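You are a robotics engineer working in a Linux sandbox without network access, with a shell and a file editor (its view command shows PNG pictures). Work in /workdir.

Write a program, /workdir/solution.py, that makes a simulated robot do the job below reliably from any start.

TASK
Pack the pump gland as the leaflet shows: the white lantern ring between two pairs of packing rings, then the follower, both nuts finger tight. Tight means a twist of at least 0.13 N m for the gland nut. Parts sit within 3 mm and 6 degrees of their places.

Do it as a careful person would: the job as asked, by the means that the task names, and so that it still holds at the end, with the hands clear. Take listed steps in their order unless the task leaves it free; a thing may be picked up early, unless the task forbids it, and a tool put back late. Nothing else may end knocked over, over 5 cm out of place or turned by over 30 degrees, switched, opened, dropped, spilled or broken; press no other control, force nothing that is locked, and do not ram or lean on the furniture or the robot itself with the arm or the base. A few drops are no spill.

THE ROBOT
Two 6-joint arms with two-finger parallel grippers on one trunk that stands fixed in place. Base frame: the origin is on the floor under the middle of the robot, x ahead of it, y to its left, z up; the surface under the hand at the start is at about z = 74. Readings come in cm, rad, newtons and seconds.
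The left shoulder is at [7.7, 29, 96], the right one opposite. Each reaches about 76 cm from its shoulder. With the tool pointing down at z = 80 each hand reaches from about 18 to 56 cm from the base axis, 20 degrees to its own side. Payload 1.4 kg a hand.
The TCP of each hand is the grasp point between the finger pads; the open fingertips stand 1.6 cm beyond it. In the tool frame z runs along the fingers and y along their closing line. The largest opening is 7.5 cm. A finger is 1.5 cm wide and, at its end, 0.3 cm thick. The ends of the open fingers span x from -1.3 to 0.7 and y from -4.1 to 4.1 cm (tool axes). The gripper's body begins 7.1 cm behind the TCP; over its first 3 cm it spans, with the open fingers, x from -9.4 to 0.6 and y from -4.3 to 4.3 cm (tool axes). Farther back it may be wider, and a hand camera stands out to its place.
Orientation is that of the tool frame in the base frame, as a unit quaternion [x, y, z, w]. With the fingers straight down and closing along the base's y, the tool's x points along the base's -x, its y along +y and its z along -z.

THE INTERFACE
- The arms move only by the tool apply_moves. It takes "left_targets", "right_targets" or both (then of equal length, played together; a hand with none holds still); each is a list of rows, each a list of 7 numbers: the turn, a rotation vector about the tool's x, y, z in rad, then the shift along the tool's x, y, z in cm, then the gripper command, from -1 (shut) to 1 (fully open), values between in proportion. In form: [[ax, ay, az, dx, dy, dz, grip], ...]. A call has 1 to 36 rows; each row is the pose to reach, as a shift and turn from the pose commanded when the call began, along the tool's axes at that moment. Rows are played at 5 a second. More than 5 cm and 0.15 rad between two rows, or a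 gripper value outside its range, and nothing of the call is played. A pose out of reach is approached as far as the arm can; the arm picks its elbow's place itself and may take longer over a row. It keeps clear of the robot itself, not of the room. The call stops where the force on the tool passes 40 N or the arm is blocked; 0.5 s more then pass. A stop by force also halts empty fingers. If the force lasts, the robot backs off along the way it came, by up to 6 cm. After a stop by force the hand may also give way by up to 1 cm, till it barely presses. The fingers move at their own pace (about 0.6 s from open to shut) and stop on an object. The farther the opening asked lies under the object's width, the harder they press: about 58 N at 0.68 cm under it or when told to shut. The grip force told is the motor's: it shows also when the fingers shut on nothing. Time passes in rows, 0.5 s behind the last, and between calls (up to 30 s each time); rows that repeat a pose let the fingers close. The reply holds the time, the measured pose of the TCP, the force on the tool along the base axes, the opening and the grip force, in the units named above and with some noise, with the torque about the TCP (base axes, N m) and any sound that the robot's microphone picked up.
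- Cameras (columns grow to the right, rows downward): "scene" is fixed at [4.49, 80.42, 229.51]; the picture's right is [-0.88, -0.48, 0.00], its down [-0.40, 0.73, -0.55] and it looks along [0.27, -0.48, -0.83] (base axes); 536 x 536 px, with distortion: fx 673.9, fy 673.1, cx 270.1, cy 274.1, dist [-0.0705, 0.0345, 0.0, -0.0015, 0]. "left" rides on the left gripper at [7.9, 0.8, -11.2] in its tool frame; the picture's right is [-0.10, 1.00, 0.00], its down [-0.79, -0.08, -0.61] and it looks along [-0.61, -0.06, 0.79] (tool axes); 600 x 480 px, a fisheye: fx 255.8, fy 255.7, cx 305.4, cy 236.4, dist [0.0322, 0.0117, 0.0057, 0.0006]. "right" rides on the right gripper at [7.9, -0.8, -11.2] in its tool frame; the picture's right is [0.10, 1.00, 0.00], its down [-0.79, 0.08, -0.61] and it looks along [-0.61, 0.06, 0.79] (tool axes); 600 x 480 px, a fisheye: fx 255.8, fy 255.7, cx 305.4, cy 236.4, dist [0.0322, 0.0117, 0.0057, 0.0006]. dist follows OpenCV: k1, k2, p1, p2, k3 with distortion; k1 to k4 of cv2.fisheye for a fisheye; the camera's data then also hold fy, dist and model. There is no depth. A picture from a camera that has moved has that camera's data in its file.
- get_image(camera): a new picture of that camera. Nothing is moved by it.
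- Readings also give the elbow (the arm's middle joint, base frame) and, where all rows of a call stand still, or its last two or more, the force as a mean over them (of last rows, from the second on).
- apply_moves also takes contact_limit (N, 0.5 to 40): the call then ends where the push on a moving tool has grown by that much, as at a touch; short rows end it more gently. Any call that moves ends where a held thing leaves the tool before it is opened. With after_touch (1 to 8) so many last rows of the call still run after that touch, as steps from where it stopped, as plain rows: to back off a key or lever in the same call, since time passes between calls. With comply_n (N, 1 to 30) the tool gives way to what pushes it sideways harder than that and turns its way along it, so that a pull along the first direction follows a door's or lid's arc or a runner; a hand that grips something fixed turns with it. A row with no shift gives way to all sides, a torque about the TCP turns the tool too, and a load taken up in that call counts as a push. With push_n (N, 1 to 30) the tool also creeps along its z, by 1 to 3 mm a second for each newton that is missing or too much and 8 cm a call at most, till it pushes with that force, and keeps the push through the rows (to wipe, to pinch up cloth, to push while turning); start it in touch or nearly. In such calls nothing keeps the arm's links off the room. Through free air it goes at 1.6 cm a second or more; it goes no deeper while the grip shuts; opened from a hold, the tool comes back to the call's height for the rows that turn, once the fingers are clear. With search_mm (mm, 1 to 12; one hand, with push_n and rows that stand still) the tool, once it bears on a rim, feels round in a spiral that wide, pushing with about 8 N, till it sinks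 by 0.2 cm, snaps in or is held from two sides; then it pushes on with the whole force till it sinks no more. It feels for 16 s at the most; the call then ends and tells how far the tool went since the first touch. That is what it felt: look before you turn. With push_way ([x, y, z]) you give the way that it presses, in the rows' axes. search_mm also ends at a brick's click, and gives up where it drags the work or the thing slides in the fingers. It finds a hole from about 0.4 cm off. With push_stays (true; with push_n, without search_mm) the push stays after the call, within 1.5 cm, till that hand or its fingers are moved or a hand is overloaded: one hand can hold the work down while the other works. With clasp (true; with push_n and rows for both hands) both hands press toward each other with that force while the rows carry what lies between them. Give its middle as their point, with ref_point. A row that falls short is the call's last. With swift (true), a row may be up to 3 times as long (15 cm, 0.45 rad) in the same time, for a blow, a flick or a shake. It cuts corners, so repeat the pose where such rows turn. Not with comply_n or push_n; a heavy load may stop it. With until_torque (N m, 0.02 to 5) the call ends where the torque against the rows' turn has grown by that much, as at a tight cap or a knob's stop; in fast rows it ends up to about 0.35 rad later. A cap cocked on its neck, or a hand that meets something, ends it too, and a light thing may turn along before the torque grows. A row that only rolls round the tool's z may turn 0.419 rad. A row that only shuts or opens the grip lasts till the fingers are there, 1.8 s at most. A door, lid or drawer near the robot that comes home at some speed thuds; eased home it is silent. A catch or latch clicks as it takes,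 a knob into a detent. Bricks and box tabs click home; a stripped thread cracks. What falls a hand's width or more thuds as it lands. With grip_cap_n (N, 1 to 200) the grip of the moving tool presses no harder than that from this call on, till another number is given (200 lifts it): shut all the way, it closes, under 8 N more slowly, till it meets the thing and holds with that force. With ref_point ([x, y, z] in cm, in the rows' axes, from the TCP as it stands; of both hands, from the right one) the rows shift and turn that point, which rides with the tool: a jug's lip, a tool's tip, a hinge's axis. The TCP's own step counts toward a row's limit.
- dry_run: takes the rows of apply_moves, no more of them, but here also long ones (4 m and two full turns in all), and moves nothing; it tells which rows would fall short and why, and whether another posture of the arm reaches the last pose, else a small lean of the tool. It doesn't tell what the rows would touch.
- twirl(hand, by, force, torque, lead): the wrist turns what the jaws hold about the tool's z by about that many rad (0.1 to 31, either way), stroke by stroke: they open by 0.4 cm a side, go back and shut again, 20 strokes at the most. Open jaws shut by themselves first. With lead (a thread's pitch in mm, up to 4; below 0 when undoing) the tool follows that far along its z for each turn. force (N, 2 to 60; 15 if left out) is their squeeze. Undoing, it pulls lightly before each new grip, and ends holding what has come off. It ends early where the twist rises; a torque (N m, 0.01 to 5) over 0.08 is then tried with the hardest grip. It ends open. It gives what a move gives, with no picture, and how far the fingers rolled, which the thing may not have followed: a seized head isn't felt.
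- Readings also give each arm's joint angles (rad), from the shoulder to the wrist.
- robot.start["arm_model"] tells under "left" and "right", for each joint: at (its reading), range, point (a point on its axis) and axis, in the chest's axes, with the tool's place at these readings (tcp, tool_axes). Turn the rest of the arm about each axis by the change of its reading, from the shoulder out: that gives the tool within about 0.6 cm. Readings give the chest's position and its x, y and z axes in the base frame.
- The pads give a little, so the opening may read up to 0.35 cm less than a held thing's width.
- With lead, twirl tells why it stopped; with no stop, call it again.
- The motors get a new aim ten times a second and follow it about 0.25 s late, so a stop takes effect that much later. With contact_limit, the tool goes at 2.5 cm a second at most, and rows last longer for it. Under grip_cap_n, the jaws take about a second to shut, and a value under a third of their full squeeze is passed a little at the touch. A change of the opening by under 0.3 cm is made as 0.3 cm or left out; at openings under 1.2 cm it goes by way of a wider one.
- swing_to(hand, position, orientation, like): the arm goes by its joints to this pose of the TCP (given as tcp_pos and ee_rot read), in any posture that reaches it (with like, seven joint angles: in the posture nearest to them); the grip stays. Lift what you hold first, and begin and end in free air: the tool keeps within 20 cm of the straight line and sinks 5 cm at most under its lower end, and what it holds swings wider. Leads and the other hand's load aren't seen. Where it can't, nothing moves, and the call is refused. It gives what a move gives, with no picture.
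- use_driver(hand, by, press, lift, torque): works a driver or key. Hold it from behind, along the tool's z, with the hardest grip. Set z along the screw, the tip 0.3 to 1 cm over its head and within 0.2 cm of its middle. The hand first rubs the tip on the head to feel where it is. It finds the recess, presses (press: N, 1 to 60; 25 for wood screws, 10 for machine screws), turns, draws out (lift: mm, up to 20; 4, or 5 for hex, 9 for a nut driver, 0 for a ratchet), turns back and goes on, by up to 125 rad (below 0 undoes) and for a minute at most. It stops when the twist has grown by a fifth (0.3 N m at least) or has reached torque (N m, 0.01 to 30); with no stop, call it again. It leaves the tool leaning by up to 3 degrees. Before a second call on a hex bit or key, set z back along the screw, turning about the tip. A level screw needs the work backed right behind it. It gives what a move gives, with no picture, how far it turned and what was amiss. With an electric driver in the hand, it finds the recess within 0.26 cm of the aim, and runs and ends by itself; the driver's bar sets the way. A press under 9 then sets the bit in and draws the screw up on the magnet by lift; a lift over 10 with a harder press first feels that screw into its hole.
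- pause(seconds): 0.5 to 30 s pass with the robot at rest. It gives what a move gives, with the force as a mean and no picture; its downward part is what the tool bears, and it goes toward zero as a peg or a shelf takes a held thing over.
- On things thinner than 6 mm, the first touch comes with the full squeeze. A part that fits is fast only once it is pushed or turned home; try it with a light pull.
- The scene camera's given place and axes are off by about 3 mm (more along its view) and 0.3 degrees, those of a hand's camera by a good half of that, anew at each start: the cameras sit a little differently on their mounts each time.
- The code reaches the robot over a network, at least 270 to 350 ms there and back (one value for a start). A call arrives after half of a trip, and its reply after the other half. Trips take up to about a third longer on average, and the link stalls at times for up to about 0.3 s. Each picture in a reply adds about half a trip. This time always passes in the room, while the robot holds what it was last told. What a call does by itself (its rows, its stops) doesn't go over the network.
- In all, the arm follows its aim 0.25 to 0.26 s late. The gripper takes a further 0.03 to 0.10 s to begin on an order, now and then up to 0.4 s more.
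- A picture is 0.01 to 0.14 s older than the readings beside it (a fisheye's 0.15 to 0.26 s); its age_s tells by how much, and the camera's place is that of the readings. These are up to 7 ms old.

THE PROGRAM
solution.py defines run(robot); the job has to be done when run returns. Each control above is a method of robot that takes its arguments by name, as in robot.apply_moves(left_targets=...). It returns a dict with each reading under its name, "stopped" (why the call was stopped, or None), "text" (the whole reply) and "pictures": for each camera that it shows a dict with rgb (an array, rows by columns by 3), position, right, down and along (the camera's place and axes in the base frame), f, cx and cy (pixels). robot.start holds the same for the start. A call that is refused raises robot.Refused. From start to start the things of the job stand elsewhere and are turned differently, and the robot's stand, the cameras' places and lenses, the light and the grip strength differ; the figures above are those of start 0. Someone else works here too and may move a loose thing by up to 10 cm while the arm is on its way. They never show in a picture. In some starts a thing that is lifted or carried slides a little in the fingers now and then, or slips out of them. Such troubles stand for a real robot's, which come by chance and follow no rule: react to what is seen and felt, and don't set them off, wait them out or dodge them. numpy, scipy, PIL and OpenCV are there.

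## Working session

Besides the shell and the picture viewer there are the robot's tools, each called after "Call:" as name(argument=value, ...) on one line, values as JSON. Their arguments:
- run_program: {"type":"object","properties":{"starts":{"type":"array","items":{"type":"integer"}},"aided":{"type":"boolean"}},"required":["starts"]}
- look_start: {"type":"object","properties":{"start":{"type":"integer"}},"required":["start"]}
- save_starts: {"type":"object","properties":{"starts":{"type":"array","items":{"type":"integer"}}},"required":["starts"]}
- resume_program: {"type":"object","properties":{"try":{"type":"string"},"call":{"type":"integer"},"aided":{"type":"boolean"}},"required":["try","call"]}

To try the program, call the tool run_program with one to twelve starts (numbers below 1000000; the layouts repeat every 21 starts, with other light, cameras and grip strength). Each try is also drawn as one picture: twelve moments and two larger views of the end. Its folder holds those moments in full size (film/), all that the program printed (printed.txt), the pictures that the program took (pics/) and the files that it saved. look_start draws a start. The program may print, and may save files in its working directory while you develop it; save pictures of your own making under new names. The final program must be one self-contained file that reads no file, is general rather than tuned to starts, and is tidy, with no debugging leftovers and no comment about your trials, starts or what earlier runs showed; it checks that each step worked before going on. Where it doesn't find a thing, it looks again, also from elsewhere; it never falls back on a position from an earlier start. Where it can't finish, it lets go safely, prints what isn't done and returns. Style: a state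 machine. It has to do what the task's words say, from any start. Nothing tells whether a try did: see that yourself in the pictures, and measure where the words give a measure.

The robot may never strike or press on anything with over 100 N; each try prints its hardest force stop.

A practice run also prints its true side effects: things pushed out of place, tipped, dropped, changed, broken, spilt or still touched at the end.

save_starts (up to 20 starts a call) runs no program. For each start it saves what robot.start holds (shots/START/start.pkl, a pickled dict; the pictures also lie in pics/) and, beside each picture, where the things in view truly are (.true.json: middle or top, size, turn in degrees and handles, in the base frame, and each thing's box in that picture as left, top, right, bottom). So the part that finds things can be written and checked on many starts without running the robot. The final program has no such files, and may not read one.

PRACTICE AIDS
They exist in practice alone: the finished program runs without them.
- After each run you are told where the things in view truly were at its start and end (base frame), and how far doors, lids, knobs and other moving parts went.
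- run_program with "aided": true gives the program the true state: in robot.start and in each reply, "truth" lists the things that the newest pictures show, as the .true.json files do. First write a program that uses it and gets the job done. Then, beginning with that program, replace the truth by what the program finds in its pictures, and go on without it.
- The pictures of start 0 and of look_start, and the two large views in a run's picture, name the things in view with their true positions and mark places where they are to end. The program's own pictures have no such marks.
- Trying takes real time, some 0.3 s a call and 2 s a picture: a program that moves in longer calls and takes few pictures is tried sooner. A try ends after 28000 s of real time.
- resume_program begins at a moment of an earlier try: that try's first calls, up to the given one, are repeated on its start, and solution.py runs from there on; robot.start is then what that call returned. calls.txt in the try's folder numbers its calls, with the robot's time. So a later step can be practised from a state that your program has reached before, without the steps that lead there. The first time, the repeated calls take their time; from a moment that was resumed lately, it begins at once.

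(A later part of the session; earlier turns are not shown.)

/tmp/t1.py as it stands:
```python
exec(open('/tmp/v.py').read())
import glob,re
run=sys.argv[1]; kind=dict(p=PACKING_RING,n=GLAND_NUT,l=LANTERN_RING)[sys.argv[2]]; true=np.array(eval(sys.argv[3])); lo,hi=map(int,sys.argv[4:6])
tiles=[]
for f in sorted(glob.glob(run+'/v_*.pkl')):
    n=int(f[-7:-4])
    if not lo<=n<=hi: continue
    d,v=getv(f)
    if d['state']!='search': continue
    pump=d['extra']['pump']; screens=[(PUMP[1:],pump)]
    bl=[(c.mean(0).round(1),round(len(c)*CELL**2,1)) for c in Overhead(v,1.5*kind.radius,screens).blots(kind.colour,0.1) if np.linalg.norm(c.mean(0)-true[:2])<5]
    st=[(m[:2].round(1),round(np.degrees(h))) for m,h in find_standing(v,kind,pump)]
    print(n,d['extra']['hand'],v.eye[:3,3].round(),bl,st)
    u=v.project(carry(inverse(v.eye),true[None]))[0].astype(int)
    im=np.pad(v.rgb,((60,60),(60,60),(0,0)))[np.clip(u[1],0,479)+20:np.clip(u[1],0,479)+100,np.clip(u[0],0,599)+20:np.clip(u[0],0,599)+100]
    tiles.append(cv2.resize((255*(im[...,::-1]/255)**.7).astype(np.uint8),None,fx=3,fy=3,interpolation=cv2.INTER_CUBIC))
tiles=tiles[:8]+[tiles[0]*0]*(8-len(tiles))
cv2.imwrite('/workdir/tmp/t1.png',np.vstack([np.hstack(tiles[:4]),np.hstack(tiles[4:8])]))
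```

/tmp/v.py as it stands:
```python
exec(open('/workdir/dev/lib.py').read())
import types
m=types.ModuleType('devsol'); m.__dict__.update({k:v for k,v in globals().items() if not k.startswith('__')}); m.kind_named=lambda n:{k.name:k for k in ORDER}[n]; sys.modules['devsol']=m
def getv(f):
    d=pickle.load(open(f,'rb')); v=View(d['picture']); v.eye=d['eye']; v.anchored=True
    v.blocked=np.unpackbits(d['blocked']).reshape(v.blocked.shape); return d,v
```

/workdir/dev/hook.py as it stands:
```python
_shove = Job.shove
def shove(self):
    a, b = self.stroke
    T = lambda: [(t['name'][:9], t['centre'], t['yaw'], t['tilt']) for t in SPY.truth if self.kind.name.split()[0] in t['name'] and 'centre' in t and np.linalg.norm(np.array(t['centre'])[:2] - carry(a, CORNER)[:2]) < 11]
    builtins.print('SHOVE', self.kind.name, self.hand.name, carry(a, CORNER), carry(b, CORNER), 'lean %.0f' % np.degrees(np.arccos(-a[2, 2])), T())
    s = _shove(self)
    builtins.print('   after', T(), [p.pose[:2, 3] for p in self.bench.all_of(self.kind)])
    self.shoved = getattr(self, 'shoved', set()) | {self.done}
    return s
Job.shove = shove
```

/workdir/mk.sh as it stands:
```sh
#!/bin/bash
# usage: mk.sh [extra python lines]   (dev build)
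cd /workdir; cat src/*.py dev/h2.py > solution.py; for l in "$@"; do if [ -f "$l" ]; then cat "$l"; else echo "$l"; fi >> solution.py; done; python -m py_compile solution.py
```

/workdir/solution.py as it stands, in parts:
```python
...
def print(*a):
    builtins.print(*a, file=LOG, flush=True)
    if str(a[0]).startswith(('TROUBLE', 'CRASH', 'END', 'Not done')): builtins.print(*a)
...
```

Call:
run_program(starts=[1,5,9], aided=true)

```text
start 1: the program ran to its end; ended at 39 s after 18 calls; force stops 0; side effects: gl ring2 is still touched; picture: runs/047_start1/film.png
truly, at the start (base frame, cm): packing ring middle [46.4, 2.6, 74.5], turned -64.0 degrees; packing ring middle [43.0, 10.2, 74.5], turned -92.0 degrees; lantern ring middle [57.3, 14.7, 74.7], turned -71.0 degrees; packing ring middle [64.5, 12.5, 74.5], turned -74.0 degrees; packing ring middle [49.1, 21.6, 74.5], turned -57.0 degrees; gland follower middle [58.0, -32.4, 75.3], turned -116.0 degrees; gland nut middle [45.9, -23.5, 74.5], turned -65.0 degrees; gland nut middle [40.0, -39.8, 74.5], turned -52.0 degrees
truly, at the end (base frame, cm): packing ring middle [46.4, 2.6, 74.5], turned -64.0 degrees; packing ring middle [43.0, 10.2, 74.5], turned -92.0 degrees; lantern ring middle [57.3, 14.7, 74.7], turned -71.0 degrees; packing ring middle [64.5, 12.5, 74.5], turned -74.0 degrees; packing ring middle [49.1, 21.6, 74.5], turned -57.0 degrees; gland follower middle [58.0, -32.4, 75.3], turned -116.0 degrees; gland nut middle [45.9, -23.5, 74.5], turned -65.0 degrees; gland nut middle [40.0, -39.8, 74.5], turned -52.0 degrees
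CRASH Traceback (most recent call last):
  File "solution.py", line 1849, in run
    try: state = state()
                 ~~~~~^^
  File "solution.py", line 1880, in set_down
    STAGED.add(self.done); hand = self.hand; OTHERS.extend(p.pose[:2, 3].copy() for p in self.bench.all_of(self.kind))
                                                                                         ~~~~~~~~~~~~~~~~~^^^^^^^^^^^
  File "solution.py", line 1924, in all_of
    parts = [p for p in parts if np.linalg.norm(p.pose[:2, 3] - HOME[job.done]) < 0 or not any(np.linalg.norm(p.pose[:2, 3] - o) < 2.5 for o in OTHERS)]
                                                                ~~~~^^^^^^^^^^
KeyError: 0

END done 0 t 38.1 pump (array([ 54.2 , -10.31]), np.float64(0.2))

start 5: the program ran to its end; ended at 42 s after 19 calls; force stops 0; side effects: gl ring2 is still touched; picture: runs/047_start5/film.png
truly, at the start (base frame, cm): packing ring middle [43.3, 7.0, 74.5], turned -100.0 degrees; packing ring middle [35.6, 14.0, 74.5], turned -89.0 degrees; lantern ring middle [54.1, 4.3, 74.7], turned -99.0 degrees; packing ring middle [51.6, 14.5, 74.5], turned -54.0 degrees; packing ring middle [45.8, 23.0, 74.5], turned -98.0 degrees; gland follower middle [56.7, -26.0, 75.3], turned -42.0 degrees; gland nut middle [46.8, -24.4, 74.5], turned -52.0 degrees; gland nut middle [42.5, -34.7, 74.5], turned -59.0 degrees
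truly, at the end (base frame, cm): packing ring middle [43.3, 7.0, 74.5], turned -100.0 degrees; packing ring middle [35.6, 14.0, 74.5], turned -89.0 degrees; lantern ring middle [54.1, 4.3, 74.7], turned -99.0 degrees; packing ring middle [51.6, 14.5, 74.5], turned -54.0 degrees; packing ring middle [45.8, 23.0, 74.5], turned -98.0 degrees; gland follower middle [56.7, -26.0, 75.3], turned -42.0 degrees; gland nut middle [46.8, -24.4, 74.5], turned -52.0 degrees; gland nut middle [42.5, -34.7, 74.5], turned -59.0 degrees
CRASH Traceback (most recent call last):
  File "solution.py", line 1849, in run
    try: state = state()
                 ~~~~~^^
  File "solution.py", line 1880, in set_down
    STAGED.add(self.done); hand = self.hand; OTHERS.extend(p.pose[:2, 3].copy() for p in self.bench.all_of(self.kind))
                                                                                         ~~~~~~~~~~~~~~~~~^^^^^^^^^^^
  File "solution.py", line 1924, in all_of
    parts = [p for p in parts if np.linalg.norm(p.pose[:2, 3] - HOME[job.done]) < 0 or not any(np.linalg.norm(p.pose[:2, 3] - o) < 2.5 for o in OTHERS)]
                                                                ~~~~^^^^^^^^^^
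KeyError: 0

END done 0 t 41.1 pump (array([ 54.47, -10.4 ]), np.float64(-1.4))

start 9: the program ran to its end; ended at 40 s after 20 calls; force stops 0; side effects: gl ring2 is still touched; picture: runs/047_start9/film.png
truly, at the start (base frame, cm): packing ring middle [45.9, 11.8, 74.5], turned -99.0 degrees; packing ring middle [46.0, 21.5, 74.5], turned -75.0 degrees; lantern ring middle [48.6, 3.1, 74.7], turned -71.0 degrees; packing ring middle [68.4, 10.6, 74.5], turned -106.0 degrees; packing ring middle [59.9, 13.8, 74.5], turned -66.0 degrees; gland follower middle [55.8, -21.9, 75.3], turned -108.0 degrees; gland nut middle [43.1, -19.4, 74.5], turned -96.0 degrees; gland nut middle [54.8, -32.7, 74.5], turned -78.0 degrees
truly, at the end (base frame, cm): packing ring middle [45.9, 11.8, 74.5], turned -99.0 degrees; packing ring middle [45.9, 21.2, 74.5], turned -75.0 degrees; lantern ring middle [48.6, 3.1, 74.7], turned -71.0 degrees; packing ring middle [68.4, 10.6, 74.5], turned -106.0 degrees; packing ring middle [59.9, 13.8, 74.5], turned -66.0 degrees; gland follower middle [55.8, -21.9, 75.3], turned -108.0 degrees; gland nut middle [43.1, -19.4, 74.5], turned -96.0 degrees; gland nut middle [54.8, -32.7, 74.5], turned -78.0 degrees
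CRASH Traceback (most recent call last):
  File "solution.py", line 1849, in run
    try: state = state()
                 ~~~~~^^
  File "solution.py", line 1880, in set_down
    STAGED.add(self.done); hand = self.hand; OTHERS.extend(p.pose[:2, 3].copy() for p in self.bench.all_of(self.kind))
                                                                                         ~~~~~~~~~~~~~~~~~^^^^^^^^^^^
  File "solution.py", line 1924, in all_of
    parts = [p for p in parts if np.linalg.norm(p.pose[:2, 3] - HOME[job.done]) < 0 or not any(np.linalg.norm(p.pose[:2, 3] - o) < 2.5 for o in OTHERS)]
                                                                ~~~~^^^^^^^^^^
KeyError: 0

END done 0 t 39.1 pump (array([54.33, -9.83]), np.float64(-1.1))
```

```bash
cd /workdir && sed -i 's/np.linalg.norm(p.pose\[:2, 3\] - HOME\[job.done\]) < 0 or not/not/; s/OTHERS.extend(p.pose\[:2, 3\].copy() for p in self.bench.all_of(self.kind))/OTHERS.extend([p.pose[:2, 3].copy() for p in _all_of(self.bench, self.kind)])/' dev/edge.py; ./mk.sh dev/hook.py dev/edge.py "STAGE={0:'plate',2:'plate',5:'plate',6:'plate'}"
```

```text
(no output)
```

Call:
run_program(starts=[1,5,9], aided=true)

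```text
start 1: the program ran to its end; ended at 861 s after 355 calls; force stops 0; side effects: none; picture: runs/048_start1/film.png
truly, at the start (base frame, cm): packing ring middle [46.4, 2.6, 74.5], turned -64.0 degrees; packing ring middle [43.0, 10.2, 74.5], turned -92.0 degrees; lantern ring middle [57.3, 14.7, 74.7], turned -71.0 degrees; packing ring middle [64.5, 12.5, 74.5], turned -74.0 degrees; packing ring middle [49.1, 21.6, 74.5], turned -57.0 degrees; gland follower middle [58.0, -32.4, 75.3], turned -116.0 degrees; gland nut middle [45.9, -23.5, 74.5], turned -65.0 degrees; gland nut middle [40.0, -39.8, 74.5], turned -52.0 degrees
truly, at the end (base frame, cm): packing ring middle [45.3, 3.4, 74.5], turned -70.0 degrees; packing ring middle [38.1, -9.5, 74.5], turned -153.0 degrees; lantern ring middle [39.8, -2.2, 74.7], turned -123.0 degrees; packing ring middle [64.5, 12.5, 74.5], turned -74.0 degrees; packing ring middle [49.1, 21.6, 74.5], turned -57.0 degrees; gland follower middle [32.3, -1.3, 75.3], turned -133.0 degrees; gland nut middle [45.9, -23.5, 74.5], turned -65.0 degrees; gland nut middle [42.1, -17.6, 74.5], turned 18.0 degrees; leaflet middle [79.0, -19.7, 87.3], turned -78.0 degrees
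STAGED packing ring [([46.4, 2.6, 74.5], -64.0, 0), ([51.0, -0.8, 75.3], -125.0, 22), ([64.5, 12.5, 74.5], -74.0, 0), ([49.1, 21.6, 74.5], -57.0, 0)]
SHOVE packing ring right [50.94 -0.85 74.86] [42.95 -1.25 74.86] lean 49 [('packing r', [46.4, 2.6, 74.5], -64.0, 0), ('packing r', [51.0, -0.8, 75.3], -125.0, 22)]
   after [('packing r', [45.3, 3.4, 74.5], -70.0, 0), ('packing r', [44.0, -1.2, 74.5], -154.0, 0)] [array([44.06, -1.57])]
REGRIPPED packing ring call 82
STAGED lantern ring [([53.4, -0.5, 75.4], -118.0, 20)]
SHOVE lantern ring left [53.24 -0.4  75.09] [53.62  7.59 75.09] lean 49 [('lantern r', [53.4, -0.5, 75.4], -118.0, 20)]
   after [('lantern r', [53.6, 6.8, 74.7], -118.0, 0)] [array([53.78,  6.56])]
REGRIPPED lantern ring call 182
STAGED follower [([52.0, -0.1, 75.9], 177.0, 19)]
SHOVE follower right [52.26  0.38 75.51] [49.77  7.98 75.51] lean 49 [('gland fol', [52.0, -0.1, 75.9], 177.0, 19)]
   after [('gland fol', [50.5, 6.3, 75.3], 180.0, 0)] [array([50.59,  6.02])]
REGRIPPED follower call 272
STAGED nut [([45.9, -23.5, 74.5], -65.0, 0), ([51.3, -19.9, 74.9], 14.0, 90)]
SHOVE nut right [ 50.7  -16.38  75.35] [ 52.17 -24.25  75.35] lean 49 [('gland nut', [45.9, -23.5, 74.5], -65.0, 0), ('gland nut', [51.3, -19.9, 74.9], 14.0, 90)]
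   after [('gland nut', [45.9, -23.5, 74.5], -65.0, 0), ('gland nut', [51.8, -23.9, 74.5], 20.0, 180)] [array([ 51.91, -24.25])]
REGRIPPED nut call 349
END done 6 t 861.3 pump (array([ 54.19, -10.31]), np.float64(0.2))

start 5: the program ran to its end; ended at 921 s after 392 calls; force stops 0; side effects: none; picture: runs/048_start5/film.png
truly, at the start (base frame, cm): packing ring middle [43.3, 7.0, 74.5], turned -100.0 degrees; packing ring middle [35.6, 14.0, 74.5], turned -89.0 degrees; lantern ring middle [54.1, 4.3, 74.7], turned -99.0 degrees; packing ring middle [51.6, 14.5, 74.5], turned -54.0 degrees; packing ring middle [45.8, 23.0, 74.5], turned -98.0 degrees; gland follower middle [56.7, -26.0, 75.3], turned -42.0 degrees; gland nut middle [46.8, -24.4, 74.5], turned -52.0 degrees; gland nut middle [42.5, -34.7, 74.5], turned -59.0 degrees
truly, at the end (base frame, cm): packing ring middle [43.3, 7.0, 74.5], turned -100.0 degrees; packing ring middle [38.3, -9.5, 74.5], turned -67.0 degrees; lantern ring middle [38.3, -1.7, 74.7], turned -150.0 degrees; packing ring middle [51.6, 14.5, 74.5], turned -54.0 degrees; packing ring middle [45.8, 23.0, 74.5], turned -98.0 degrees; gland follower middle [40.6, -17.7, 75.3], turned 35.0 degrees; gland nut middle [46.0, -13.7, 74.9], turned -88.0 degrees; gland nut middle [32.4, -1.5, 74.5], turned -73.0 degrees
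STAGED packing ring [([43.3, 7.0, 74.5], -100.0, 0), ([51.1, -0.6, 75.2], -153.0, 21), ([51.6, 14.5, 74.5], -54.0, 0), ([45.8, 23.0, 74.5], -98.0, 0)]
SHOVE packing ring left [54.97 14.35 77.3 ] [46.98 14.15 77.3 ] lean 35 [('packing r', [51.6, 14.5, 74.5], -54.0, 0)]
   after [('packing r', [51.6, 14.5, 74.5], -54.0, 0)] []
SHOVE packing ring right [50.72 -0.89 74.86] [42.73 -1.3  74.86] lean 49 [('packing r', [43.3, 7.0, 74.5], -100.0, 0), ('packing r', [51.1, -0.6, 75.2], -153.0, 21)]
   after [('packing r', [43.3, 7.0, 74.5], -100.0, 0), ('packing r', [43.7, -0.6, 74.5], -85.0, 0)] [array([43.7 , -0.91])]
REGRIPPED packing ring call 97
STAGED lantern ring [([52.8, -0.4, 75.4], -142.0, 19)]
SHOVE lantern ring right [51.08 -4.98 77.3 ] [53.55  2.63 77.3 ] lean 49 [('lantern r', [52.8, -0.4, 75.4], -142.0, 19)]
   after [('lantern r', [52.8, -0.4, 75.4], -142.0, 19)] []
SHOVE lantern ring left [52.6  -0.14 75.24] [50.94  7.68 75.24] lean 49 [('lantern r', [52.8, -0.4, 75.4], -142.0, 19)]
   after [('lantern r', [51.2, 6.6, 74.7], -147.0, 0)] [array([51.33,  6.45])]
REGRIPPED lantern ring call 193
STAGED follower [([53.1, -19.5, 76.0], 36.0, 22)]
SHOVE follower right [ 53.19 -20.38  75.86] [ 54.81 -28.21  75.86] lean 49 [('gland fol', [53.1, -19.5, 76.0], 36.0, 22)]
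   after [('gland fol', [54.0, -21.3, 75.3], 30.0, 0)] []
REGRIPPED follower call 299
STAGED nut [([46.0, -13.7, 74.9], -88.0, 90), ([42.5, -34.7, 74.5], -59.0, 0)]
SHOVE nut right [ 40.91 -31.88  75.35] [ 44.74 -38.9   75.35] lean 20 [('gland nut', [42.5, -34.7, 74.5], -59.0, 0)]
   after [('gland nut', [35.1, -33.2, 74.5], -49.0, 0)] []
REGRIPPED nut call 386
END done 6 t 921.3 pump (array([ 54.07, -10.33]), np.float64(0.1))

start 9: the program ran to its end; ended at 1134 s after 446 calls; force stops 0; side effects: none; picture: runs/048_start9/film.png
truly, at the start (base frame, cm): packing ring middle [45.9, 11.8, 74.5], turned -99.0 degrees; packing ring middle [46.0, 21.5, 74.5], turned -75.0 degrees; lantern ring middle [48.6, 3.1, 74.7], turned -71.0 degrees; packing ring middle [68.4, 10.6, 74.5], turned -106.0 degrees; packing ring middle [59.9, 13.8, 74.5], turned -66.0 degrees; gland follower middle [55.8, -21.9, 75.3], turned -108.0 degrees; gland nut middle [43.1, -19.4, 74.5], turned -96.0 degrees; gland nut middle [54.8, -32.7, 74.5], turned -78.0 degrees
truly, at the end (base frame, cm): packing ring middle [45.9, 11.8, 74.5], turned -99.0 degrees; packing ring middle [56.0, 1.1, 74.5], turned -81.0 degrees; lantern ring middle [37.4, -10.6, 74.7], turned -111.0 degrees; packing ring middle [68.4, 10.6, 74.5], turned -106.0 degrees; packing ring middle [59.9, 13.8, 74.5], turned -66.0 degrees; gland follower middle [35.9, -2.4, 75.3], turned -120.0 degrees; gland nut middle [33.6, 9.3, 74.5], turned 56.0 degrees; gland nut middle [54.8, -32.7, 74.5], turned -78.0 degrees
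16.7  77.3 ] lean 49 [('packing r', [68.4, 10.6, 74.5], -106.0, 0), ('packing r', [59.9, 13.8, 74.5], -66.0, 0)]
   after [('packing r', [68.4, 10.6, 74.5], -106.0, 0), ('packing r', [59.9, 13.8, 74.5], -66.0, 0)] []
SHOVE packing ring right [47.21 14.46 77.3 ] [44.13  7.08 77.3 ] lean 49 [('packing r', [45.9, 11.8, 74.5], -99.0, 0)]
   after [('packing r', [45.9, 11.8, 74.5], -99.0, 0)] []
SHOVE packing ring left [63.34 14.13 77.3 ] [55.34 13.94 77.3 ] lean 49 [('packing r', [68.4, 10.6, 74.5], -106.0, 0), ('packing r', [59.9, 13.8, 74.5], -66.0, 0)]
   after [('packing r', [68.4, 10.6, 74.5], -106.0, 0), ('packing r', [59.9, 13.8, 74.5], -66.0, 0)] []
SHOVE packing ring left [49.21 12.24 77.3 ] [41.23 12.71 77.3 ] lean 20 [('packing r', [45.9, 11.8, 74.5], -99.0, 0), ('packing r', [59.9, 13.8, 74.5], -66.0, 0)]
   after [('packing r', [45.9, 11.8, 74.5], -99.0, 0), ('packing r', [59.9, 13.8, 74.5], -66.0, 0)] []
SHOVE packing ring left [63.76 12.76 77.3 ] [56.25 15.53 77.3 ] lean 49 [('packing r', [68.4, 10.6, 74.5], -106.0, 0), ('packing r', [59.9, 13.8, 74.5], -66.0, 0)]
   after [('packing r', [68.4, 10.6, 74.5], -106.0, 0), ('packing r', [59.9, 13.8, 74.5], -66.0, 0)] []
SHOVE packing ring left [62.68 12.39 77.3 ] [55.9  16.64 77.3 ] lean 49 [('packing r', [68.4, 10.6, 74.5], -106.0, 0), ('packing r', [59.9, 13.8, 74.5], -66.0, 0)]
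   after [('packing r', [68.4, 10.6, 74.5], -106.0, 0), ('packing r', [59.9, 13.8, 74.5], -66.0, 0)] []
GAVE UP packing ring call 190
STAGED lantern ring [([51.6, 3.6, 75.3], -91.0, 16)]
TROUBLE descend 2 244 the lantern ring isn't where it should be
SHOVE lantern ring right [51.73  4.01 75.06] [43.79  3.1  75.06] lean 49 [('lantern r', [51.6, 3.6, 75.3], -91.0, 16)]
   after [('lantern r', [43.9, 2.5, 74.7], -99.0, 0)] [array([44.23,  2.86])]
REGRIPPED lantern ring call 277
STAGED follower [([49.7, 2.2, 75.8], 149.0, 17)]
SHOVE follower right [49.76  2.97 75.77] [42.34 -0.01 75.77] lean 35 [('gland fol', [49.7, 2.2, 75.8], 149.0, 17)]
   after [('gland fol', [44.8, 0.7, 75.3], 162.0, 0)] [array([45.02,  1.03])]
REGRIPPED follower call 359
STAGED nut [([50.6, -19.4, 74.9], -2.0, 90), ([54.8, -32.7, 74.5], -78.0, 0)]
SHOVE nut right [ 50.58 -16.57  75.35] [ 50.42 -22.97  75.35] lean 49 [('gland nut', [50.6, -19.4, 74.9], -2.0, 90)]
   after [('gland nut', [50.6, -19.4, 74.9], -2.0, 90)] [array([ 50.32, -23.01]), array([78.49, -2.92])]
REGRIPPED nut call 440
END done 6 t 1134.2 pump (array([54.28, -9.75]), np.float64(-0.9))
```

```bash
cd /workdir && head -12 runs/048_start9/printed.txt | cut -c1-220; grep -E '^== |TROUBLE' runs/048_start9/dev.txt | head -70 | awk '{printf "%s %s| ", $2,$6}'; echo; python /tmp/t1.py runs/048_start9 p '[56,1.1,74.5]' 26 75 | cut -c1-200
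```

```text
STAGED packing ring [([45.9, 11.8, 74.5], -99.0, 0), ([52.4, -0.6, 75.2], -114.0, 21), ([68.4, 10.6, 74.5], -106.0, 0), ([59.9, 13.8, 74.5], -66.0, 0)]
SHOVE packing ring right [47.22 14.54 77.3 ] [44.18  7.14 77.3 ] lean 49 [('packing r', [45.9, 11.8, 74.5], -99.0, 0)]
   after [('packing r', [45.9, 11.8, 74.5], -99.0, 0)] []
SHOVE packing ring left [63.4  14.11 77.3 ] [55.4  13.92 77.3 ] lean 49 [('packing r', [68.4, 10.6, 74.5], -106.0, 0), ('packing r', [59.9, 13.8, 74.5], -66.0, 0)]
   after [('packing r', [68.4, 10.6, 74.5], -106.0, 0), ('packing r', [59.9, 13.8, 74.5], -66.0, 0)] []
SHOVE packing ring right [46.94 13.68 77.3 ] [42.88  6.79 77.3 ] lean 49 [('packing r', [45.9, 11.8, 74.5], -99.0, 0)]
   after [('packing r', [45.9, 11.8, 74.5], -99.0, 0)] []
SHOVE packing ring left [49.19 12.24 77.3 ] [41.2  12.65 77.3 ] lean 20 [('packing r', [45.9, 11.8, 74.5], -99.0, 0), ('packing r', [59.9, 13.8, 74.5], -66.0, 0)]
   after [('packing r', [45.9, 11.8, 74.5], -99.0, 0), ('packing r', [59.9, 13.8, 74.5], -66.0, 0)] []
SHOVE packing ring left [63.75 12.77 77.3 ] [56.24 15.51 77.3 ] lean 49 [('packing r', [68.4, 10.6, 74.5], -106.0, 0), ('packing r', [59.9, 13.8, 74.5], -66.0, 0)]
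   after [('packing r', [68.4, 10.6, 74.5], -106.0, 0), ('packing r', [59.9, 13.8, 74.5], -66.0, 0)] []
SHOVE packing ring left [62.67 12.48 77.3 ] [55.88 16.7  77.3 ] lean 49 [('packing r', [68.4, 10.6, 74.5], -106.0, 0), ('packing r', [59.9, 13.8, 74.5], -66.0, 0)]
begin 0| locate_pump 1| choose 7| approach 7| descend 9| grasp 18| set_down 20| choose 28| search 28| choose 32| search 32| choose 36| search 36| choose 40| search 40| choose 44| search 44| choose 48| search 48| choose 52| search 52| choose 56| search 56| choose 60| search 60| shove 64| choose 70| search 70| shove 74| choose 80| search 80| shove 84| choose 90| search 90| shove 94| choose 100| search 100| choose 104| search 104| shove 108| choose 114| search 114| choose 118| search 118| shove 122| choose 128| search 128| shove 132| choose 138| search 138| shove 142| choose 148| search 148| choose 152| search 152| shove 156| choose 162| search 162| choose 166| search 166| shove 170| choose 176| search 176| choose 180| search 180| shove 184| choose 190| search 190| give_up 190| choose 190| 
32 right [ 31. -23. 105.] [] [(array([52.3, -0.8]), -117), (array([45.9, 11.1]), -113)]
36 left [ 32.  14. 104.] [] [(array([67.5, -9.5]), -127), (array([66.9, 11. ]), 175), (array([59.7, 14. ]), -179)]
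40 right [ 21. -29. 107.] [] [(array([ 51.6, -18.9]), 83), (array([44.7,  9.9]), -122), (array([80.4, 42. ]), 108), (array([80.6, 45.5]), -163)]
44 left [ 22.  13. 107.] [] [(array([45.6, 12.3]), 177)]
48 right [ 43. -38. 102.] [] []
52 left [ 44.  20. 102.] [(array([53.2, -1. ], dtype=float32), 46.9)] [(array([68.5, 10.9]), 160), (array([60.3, 14. ]), 160)]
56 right [ 33. -40. 105.] [] [(array([ 56.9, -16.4]), 134)]
60 left [ 33.  31. 105.] [(array([52.5, -0.4], dtype=float32), 47.2)] [(array([73.8, -9.4]), -140), (array([67.4, 11.6]), 150), (array([46. , 12.4]), 124), (array([59.5, 14.5]), 147)]
64 right [ 31. -23. 105.] [] [(array([52.3, -0.9]), -118), (array([45.8, 11. ]), -112)]
74 left [ 32.  14. 105.] [] [(array([66.6, -8.8]), -127), (array([66.7, 11. ]), 175), (array([59.6, 14. ]), -179)]
```

View /workdir/tmp/t1.png

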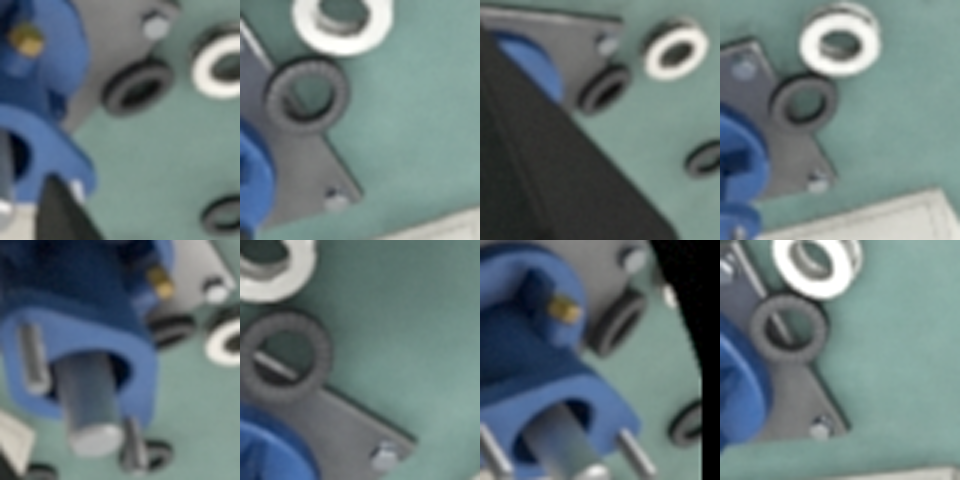

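```bash
cd /workdir && cat dev/around.py dev/order.py | head -60; tail -22 runs/042_start337/calls.txt | cut -c1-200; cat runs/042_start337/printed.txt; python dev/order.py '042_*'
```

```text
import cv2, glob, numpy as np, sys
def pics(run, call, before=2, after=2):
    rows=[l.split() for l in open(f'runs/{run}/calls.txt')]
    shots=[int(r[0]) for r in rows if r[3]=='get_image']
    files=[f for f in sorted(glob.glob(f'runs/{run}/pics/*.png'), key=lambda f:int(f.split('/')[-1].split('_')[0])) if '/000_' not in f]
    assert len(files)==len(shots), (len(files), len(shots))
    i=np.searchsorted(shots, call); out=[]
    for k in range(i-before, i+after):
        im=cv2.imread(files[k])[0:300,140:460].copy(); cv2.putText(im,f'{run[-3:]} call {shots[k]}',(4,16),0,0.55,(0,255,255),1); out.append(im)
    return np.hstack(out)
a=sys.argv[1:]
cv2.imwrite('tmp/around.png', np.vstack([pics(a[i], int(a[i+1])) for i in range(0,len(a),2)]))
import cv2, glob, numpy as np, sys, json
out=[]
for run in sorted(glob.glob('runs/'+sys.argv[1]), key=lambda r:int(r.split('start')[1])):
    rows=[l.split() for l in open(f'{run}/calls.txt')]
    shots=[int(r[0]) for r in rows if r[3]=='get_image']
    files=[f for f in sorted(glob.glob(f'{run}/pics/*.png'), key=lambda f:int(f.split('/')[-1].split('_')[0])) if '/000_' not in f]
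    crops=[]
    for i,r in enumerate(rows[:-2]):
        if r[3]=='swing_to' and rows[i-1][3]=='get_image' and rows[i+1][3]=='apply_moves' and rows[i+2][3]=='get_image':
            crops.append(cv2.imread(files[shots.index(int(r[0])-1)])[140:220,245:360].copy())
    crops=crops[:7]; crops+= [np.zeros((80,115,3),np.uint8)]*(7-len(crops))
    row=np.hstack(crops); row=(255*(row/255)**.7).astype(np.uint8)
    cv2.putText(row,run.split('start')[1],(2,14),0,0.5,(0,255,255),1); out.append(row)
cv2.imwrite('tmp/order.png',np.vstack(out))
517 1046.1 s apply_moves
518 1046.4 s get_image
519 1049.4 s apply_moves
520 1052.8 s apply_moves
521 1053.1 s get_image
522 1054.7 s apply_moves
523 1056.3 s apply_moves
524 1057.3 s swing_to
525 1058.7 s apply_moves
526 1060.7 s apply_moves
527 1065.1 s apply_moves
528 1065.4 s get_image
529 1067.9 s apply_moves
530 1071.5 s apply_moves
531 1071.8 s get_image
532 1073.7 s apply_moves
533 1075.1 s apply_moves
534 1076.7 s apply_moves
535 1077.7 s swing_to
536 1079.1 s apply_moves
537 1081.1 s apply_moves
538 1085.9 s apply_moves
the right arm was stopped: stopped in row 6 (right hand): the held thing left the tool; the commanded pose is now the measured one
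the right fingers were stopped: stopped in row 1 (right hand): the force on the tool passed its limit at 40 N (the readings are from after the stop); the commanded pose is now the measured one
Done; the nuts stand fast at 0.56 and 0.53 N m
```

View /workdir/tmp/order.png

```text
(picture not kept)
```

```bash
cd /workdir && cat src/d_hand.py
```

```text
# -------------------------------------------------------------------- a hand

FRICTION = np.array([9, 27, 20, 17, 17, 15]) * 1e-3     # how far each joint trails its command
BACKLASH = np.array([4, 0, 0, 0, 2.5, 2.5]) * 1e-3      # play between motor and link, either way
DEAD_BAND = np.array([0.7, 2, 3, 1.3, 1.3, 2]) * 1e-3       # steps too small to try
SAG = np.array([1.6, 1.6, 1.6, 10, 10, 10]) * 1e-4      # how far each joint yields for each N cm of load
STIR = 0.012
STRETCHED = 0.39                                        # the elbow's reading at the end of the reach


class Trouble(Exception):
    """A step that went wrong."""


class Hand:
    """One arm: its readings, its command, and how the true arm differs from both."""

    def __init__(self, robot, name):
        self.robot, self.name = robot, name
        start = robot.start
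        chest = frame(start["chest position"], Rotation.from_matrix(np.array(start["chest axes"]).T).as_rotvec())
        self.chain = Chain(start["arm_model"][name], chest)
        self.shoulder = self.chain.points[0]
        self.mount = inverse(self.chain.tool) @ View(start["pictures"][name]).pose
        self.offset, self.slack, self.offsets_seen = np.zeros(6), np.zeros(6), []
        self.lag, self.load = np.array([-FRICTION, FRICTION]), 0.0
        self.motors = self.chain.home
        self.note(start)
        self.aim, self.command = self.chain.tool, self.motors
        self.wanted = self.asked = FULL_OPENING

    @property
    def angles(self):
        return self.motors + self.offset + self.slack

    @property
    def pose(self):
        return self.chain.forward(self.angles)[0]

    @property
    def heading(self):
        return wrap(yaw_of(self.pose) - np.pi)

    def note(self, reply):
        self.opening, self.twist = reply[self.name + "_gripper_width"], reply[self.name + "_wrist_torque"][2]
        motors = np.array(reply[self.name + "_joint angles"])[JOINTS]
        self.slack = np.clip(self.slack - (motors - self.motors), -BACKLASH, BACKLASH)
        self.motors = motors

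    def solve(self, pose, seed=None):
        angles, miss = self.chain.solve(pose, self.angles if seed is None else seed, STRETCHED + self.offset[ELBOW])
        if miss > 1:
            raise Trouble(f"the {self.name} hand can't reach {np.round(pose[:3, 3])}")
        return angles

    def sag(self, angles):
        return SAG * self.load * self.chain.forward(angles)[1][2]

    def commands(self, path):
        """Joint commands that lead along a path in spite of friction, backlash and load."""
        at, command, way, rows = self.angles, self.motors, np.zeros(6), []
        for goal in path:
            moving = np.abs(goal - at) > DEAD_BAND
            way = np.where(moving, np.sign(goal - at), way)
            ahead = goal - self.offset + way * BACKLASH + np.where(way > 0, self.lag[1], self.lag[0])
            at, command = np.where(moving, goal, at), np.where(moving, ahead, command)
            rows.append(np.clip(command + self.sag(goal), self.chain.low, self.chain.high))
        return rows, way

    def play(self, commands, **options):
        """Sets the fingers, then sends joint commands as rows of tool poses; gives the reason of a stop."""
        poses, last = [self.aim] * (self.wanted != self.asked), self.command
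        for command in commands:
            poses += [self.chain.forward(angles)[0] for angles in self.chain.between(last, command, 4.7, 0.14)]
            last = command
        self.asked, grip = self.wanted, 2 * self.wanted / FULL_OPENING - 1
        for first in range(0, len(poses), 36):
            chunk = poses[first:first + 36]
            steps = [inverse(self.aim) @ pose for pose in chunk]
            rows = [[*map(float, turn_of(step)), *map(float, step[:3, 3]), float(grip)] for step in steps]
            reply = self.robot.apply_moves(**{self.name + "_targets": rows}, **options)
            self.note(reply)
            self.aim, self.command = chunk[-1], last
            if reply["stopped"]:
                self.aim, self.command, self.asked = self.chain.forward(self.motors)[0], self.motors, None
                return reply["stopped"]
            if "out of reach" in reply["text"]:
                self.rest()
                break
        return None

    def rest(self):
        """Commands the arm to where it is. That ends any push, and any doubt about its last command."""
        command = self.motors + self.sag(self.angles)
        aim = self.chain.forward(command)[0]
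        with suppress(self.robot.Refused):
            reply = self.robot.swing_to(hand=self.name, position=aim[:3, 3].tolist(),
                                        orientation=Rotation.from_matrix(aim[:3, :3]).as_quat().tolist(),
                                        like=np.insert(command, 2, 0).tolist())
            self.note(reply)
            self.command = self.motors if reply["stopped"] else command
            self.aim = self.chain.forward(self.command)[0]

    def follow(self, waypoints, pace=1.0, free=True, **options):
        """Goes through joint waypoints; in free air it also learns how far the joints trail."""
        path, last = [], self.angles
        for goal in waypoints:
            if path and np.abs(goal - last).max() < 1e-4:
                continue
            path += self.chain.between(last, goal, 4.2 * pace, 0.125 * pace)
            before, last = path[-2] if len(path) > 1 else last, goal
        path[-1:] = [before + (last - before) * share for share in (0.6, 0.9, 1.0, 1.0)]
        commands, way = self.commands(path)
        began = self.motors
        stopped = self.play(commands, **options)
        if stopped:
            raise Trouble(f"the {self.name} arm was stopped: {stopped}")
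        if free and self.command is commands[-1]:
            self.learn_lag(way, self.motors - began)

    def learn_lag(self, way, moved):
        """A joint that has moved shows its lag; one that sticks shows that its lag is larger still."""
        trail = self.command - self.sag(self.angles) - self.motors
        for joint in np.flatnonzero(way):
            side = int(way[joint] > 0)
            excess = np.clip(trail[joint] - self.lag[side, joint], -0.015, 0.015)
            if way[joint] * moved[joint] > 0.001:
                self.lag[side, joint] += 0.7 * excess
            elif way[joint] * excess > 0:
                self.lag[side, joint] += excess
        self.lag = np.clip(self.lag, -2 * FRICTION, 2 * FRICTION)

    def move(self, *poses, **options):
        waypoints = []
        for pose in poses:
            waypoints.append(self.solve(pose, waypoints[-1] if waypoints else None))
        self.follow(waypoints, **options)

    def slopes(self, point):
        """The Jacobian of a point that rides with the tool."""
        tool, jacobian = self.chain.forward(self.angles)
        jacobian[:3] += np.cross(jacobian[3:].T, point - tool[:3, 3]).T
        return jacobian

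    def dip(self, point, depth):
        """Lowers a point with the shoulder alone, which strays least, and then stirs it with the wrist."""
        shoulder, _, nod, sway = np.eye(6)[SHOULDER:SHOULDER + 4]
        low = self.angles - shoulder * depth / self.slopes(point)[2, SHOULDER]
        self.follow([low + STIR * way for way in (0, nod, -nod, sway - nod, nod - sway, 0)], pace=0.1, free=False)

    def dip_end(self, point, height):
        """Where a dip brings the point at that height."""
        way = self.slopes(point)[:3, SHOULDER]
        return point + way * (height - point[2]) / way[2]

    def nudge(self, point, *steps, **options):
        """Small steps (shift, turn) of a point that rides with the tool. The elbow, which sticks, is left out."""
        weights = np.array([30, 30, 10, 15, 15, 60])
        system = np.r_[self.slopes(point) * weights[:, None], np.diag([30, 15, 1e5, 5, 5, 5])]
        goals = [np.r_[weights * np.r_[step, np.zeros(6 - len(step))], np.zeros(6)] for step in steps]
        waypoints = [self.angles + np.linalg.lstsq(system, goal, rcond=None)[0] for goal in goals]
        self.follow(waypoints, pace=0.12, **options)

    def home_in(self, point, shift, turn=(0, 0, 0)):
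        """Nudges in free air until the motors' readings show that the shift is made."""
        riding, goal = carry(inverse(self.pose), point), frame(turn=turn) @ self.pose
        for _ in range(3):
            at = carry(self.pose, riding)
            self.nudge(at, np.r_[point + shift - at, turn_of(goal @ inverse(self.pose))])
            miss = point + shift - carry(self.pose, riding)
            if np.linalg.norm(miss[:2]) < 0.06 and abs(miss[2]) < 0.2:
                return

    def open_to(self, opening, **options):
        self.wanted = opening
        stopped = self.play([self.command], **options)
        if stopped:
            raise Trouble(f"the {self.name} fingers were stopped: {stopped}")

    def picture(self):
        """A new picture from this hand, with the fingers blocked out."""
        view = View(self.robot.get_image(camera=self.name)["pictures"][self.name])
        self.block_fingers(view)
        view.eye = self.pose @ self.mount
        return view

    def block_fingers(self, view):
        for block in hand_blocks(self.opening):
            edges = np.linspace(block[:, None], block[None, :], 5)
            view.cover(view.blocked, carry(inverse(self.mount), edges.reshape(-1, 3)))

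    def calibrate(self, view):
        """Finds how the camera sits on the hand from the fingertips in its picture."""
        tips, guess = fingertips(self.opening), inverse(self.mount)
        tool, share = fit_shape(view, tips, guess, [0.2, 0.2, 0.2, 0.003, 0.003, 0.003],
                                start=search_shape(view, tips, guess, 8))
        if share > 0.5:
            self.mount = inverse(tool)

    def doubt_about(self, pose, joint_doubt):
        """The covariance, in its own frame, of a fixed thing's pose as this hand knows it."""
        jacobian = self.slopes(pose[:3, 3])
        spread = np.r_[pose[:3, :3].T @ jacobian[:3], pose[:3, :3].T @ jacobian[3:]] * joint_doubt
        return spread @ spread.T + np.diag(np.square([0.08] * 3 + [0.001] * 3))

    def believe(self, pose, angles=None):
        """Takes the pose as the tool's true one, now or when the arm was thought to have these angles."""
        angles = self.angles if angles is None else angles
        self.offset = self.offset + self.chain.solve(pose, angles, 0)[0] - angles
        self.offsets_seen.insert(0, (angles, self.offset))

    def expect(self, angles):
        """Takes up the joint offsets that were seen in the posture most like this one."""
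        if self.offsets_seen:
            self.offset = min(self.offsets_seen, key=lambda seen: np.linalg.norm(seen[0] - angles))[1]
```

```bash
cd /workdir && ls runs/042_start337 | head; awk '{printf "%s", ($4=="swing_to"? "S("$1")": $4=="get_image"? "i":"m")} END{print ""}' runs/042_start337/calls.txt; awk '{printf "%s", ($4=="swing_to"? "S("$1")": $4=="get_image"? "i":"m")} END{print ""}' runs/042_start338/calls.txt
```

```text
calls.txt
film
film.png
pics
printed.txt
solution.py
mmimS(5)mimS(9)mimmimimmmimimmimimimiS(32)mimmimmimimimmimmmimmmimmimmmimmimimiS(70)mimmS(75)mimmimimimimmimmmimmmimimiS(102)mimmimmimimmimimmimmmimmimimiS(132)mimmimmimimmmimimmimimmmimmimimiS(165)mimmS(170)mimmimimmmimimS(185)imimmimimmmimimmimmmimmmimmimimimimimimimS(227)mmmimmimimimimimmimmmimimimmimmimmmimmmimmmimmmimmmimmmimmmimmmimmmimmmimmimimmimimmiS(313)mmmimmimimimmimmmimmmimmmimimmimmimmmmmmimmmimmmimmmimmmimmmimmmimmimimmimimmimimmimimmiS(402)mmimmmmmmmmmmmmmmmmmmmmmmimmmmmmmmmmmmmmmmmmmmmimmmmS(455)mmmimmimmmmmmmmmmmmmmmmmmmmmmimmmmmS(491)mmmimmimmmmmmmmmmmmmmmS(514)mmmimmimmS(524)mmmimmimmmS(535)mmm
mmimS(5)mimS(9)mimmimimmmimimmimmmimmmimimiS(38)mimmS(43)mimmimimmmimimmimmimimiS(67)mimmmmimmimmimimmmimimmimimmmimimiS(102)mimmimmimimmmimimmimmimimiS(129)mimmimmimimmmimimmimmmimmimimiS(160)mimmS(165)mimmimimmmimimmimmmimmimimimimimS(198)mmmimmimimmimimmimimmmimmmimmimimmimmimimmmimmmimmmimmmimmmimmmimmmimmimimmimimmimimmimimmiS(290)mmmimmimimmmimimmimmmimmmimmimmmimimmimmimmmmmimmmimmmimmmimmmimmmimmimimmimimmimimmimimmimimmiS(386)mmimmmmmmmmmmmmmmmmmmmmimmmmmmmmmmmmmmmmmmmmimmmmmmmmmmmmmmmmmmmmimmS(455)mmmimmimmmmmmmmmmmmmmmmmmmmmmimmmmmmmmmmmS(497)mmmimmimmS(507)mmmimmimmmS(518)mmm
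```

```bash
cd /workdir && cat src/*.py > solution.py && python -m py_compile solution.py && awk 'length>120{print FILENAME": "FNR": "length}' solution.py; python - <<'E'
import ast,re,collections
src=open('/workdir/solution.py').read(); tree=ast.parse(src)
names=set()
for n in ast.walk(tree):
    if isinstance(n,(ast.FunctionDef,ast.ClassDef)): names.add(n.name)
    if isinstance(n,ast.Name) and isinstance(n.ctx,ast.Store): names.add(n.id)
    if isinstance(n,ast.Attribute) and isinstance(n.ctx,ast.Store): names.add(n.attr)
    if isinstance(n,ast.alias): names.add(n.asname or n.name)
print([n for n in names if len(re.findall(r'\b'+re.escape(n)+r'\b',src))<2])
print(re.findall(r'.*(?:open\(|truth|pickle|imwrite|TODO|debug).*',src))
E
wc -l solution.py; sed -n 1,40p solution.py; cp solution.py tmp/final_v5.py; rm -rf tmp/src_v5; cp -r src tmp/src_v5
```

```text
['run']
[]
1722 solution.py
"""Packs a pump gland: two packing rings, the lantern ring, two packing rings, the follower and two nuts.

Things are found by fitting their outlines to the hand cameras' pictures. The arms' readings are off by
degrees, so the pump, which stands fixed, serves in each picture as the mark that tells where the hand truly is.
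"""
from collections import namedtuple
from contextlib import suppress
from dataclasses import dataclass
from functools import cache, partial
from itertools import product

import cv2
import numpy as np
from scipy.spatial.transform import Rotation

# ------------------------------------------------------------------ geometry

UP = np.array([0.0, 0.0, 1.0])


def frame(shift=(0, 0, 0), turn=(0, 0, 0)):
    """A pose from a shift and a rotation vector."""
    pose = np.eye(4)
    pose[:3, :3] = Rotation.from_rotvec(np.array(turn, float)).as_matrix()
    pose[:3, 3] = shift
    return pose


def inverse(pose):
    return np.linalg.inv(pose)


def carry(pose, points):
    return np.asarray(points, float) @ pose[:3, :3].T + pose[:3, 3]


def turn_of(pose):
    return Rotation.from_matrix(pose[:3, :3]).as_rotvec()
```

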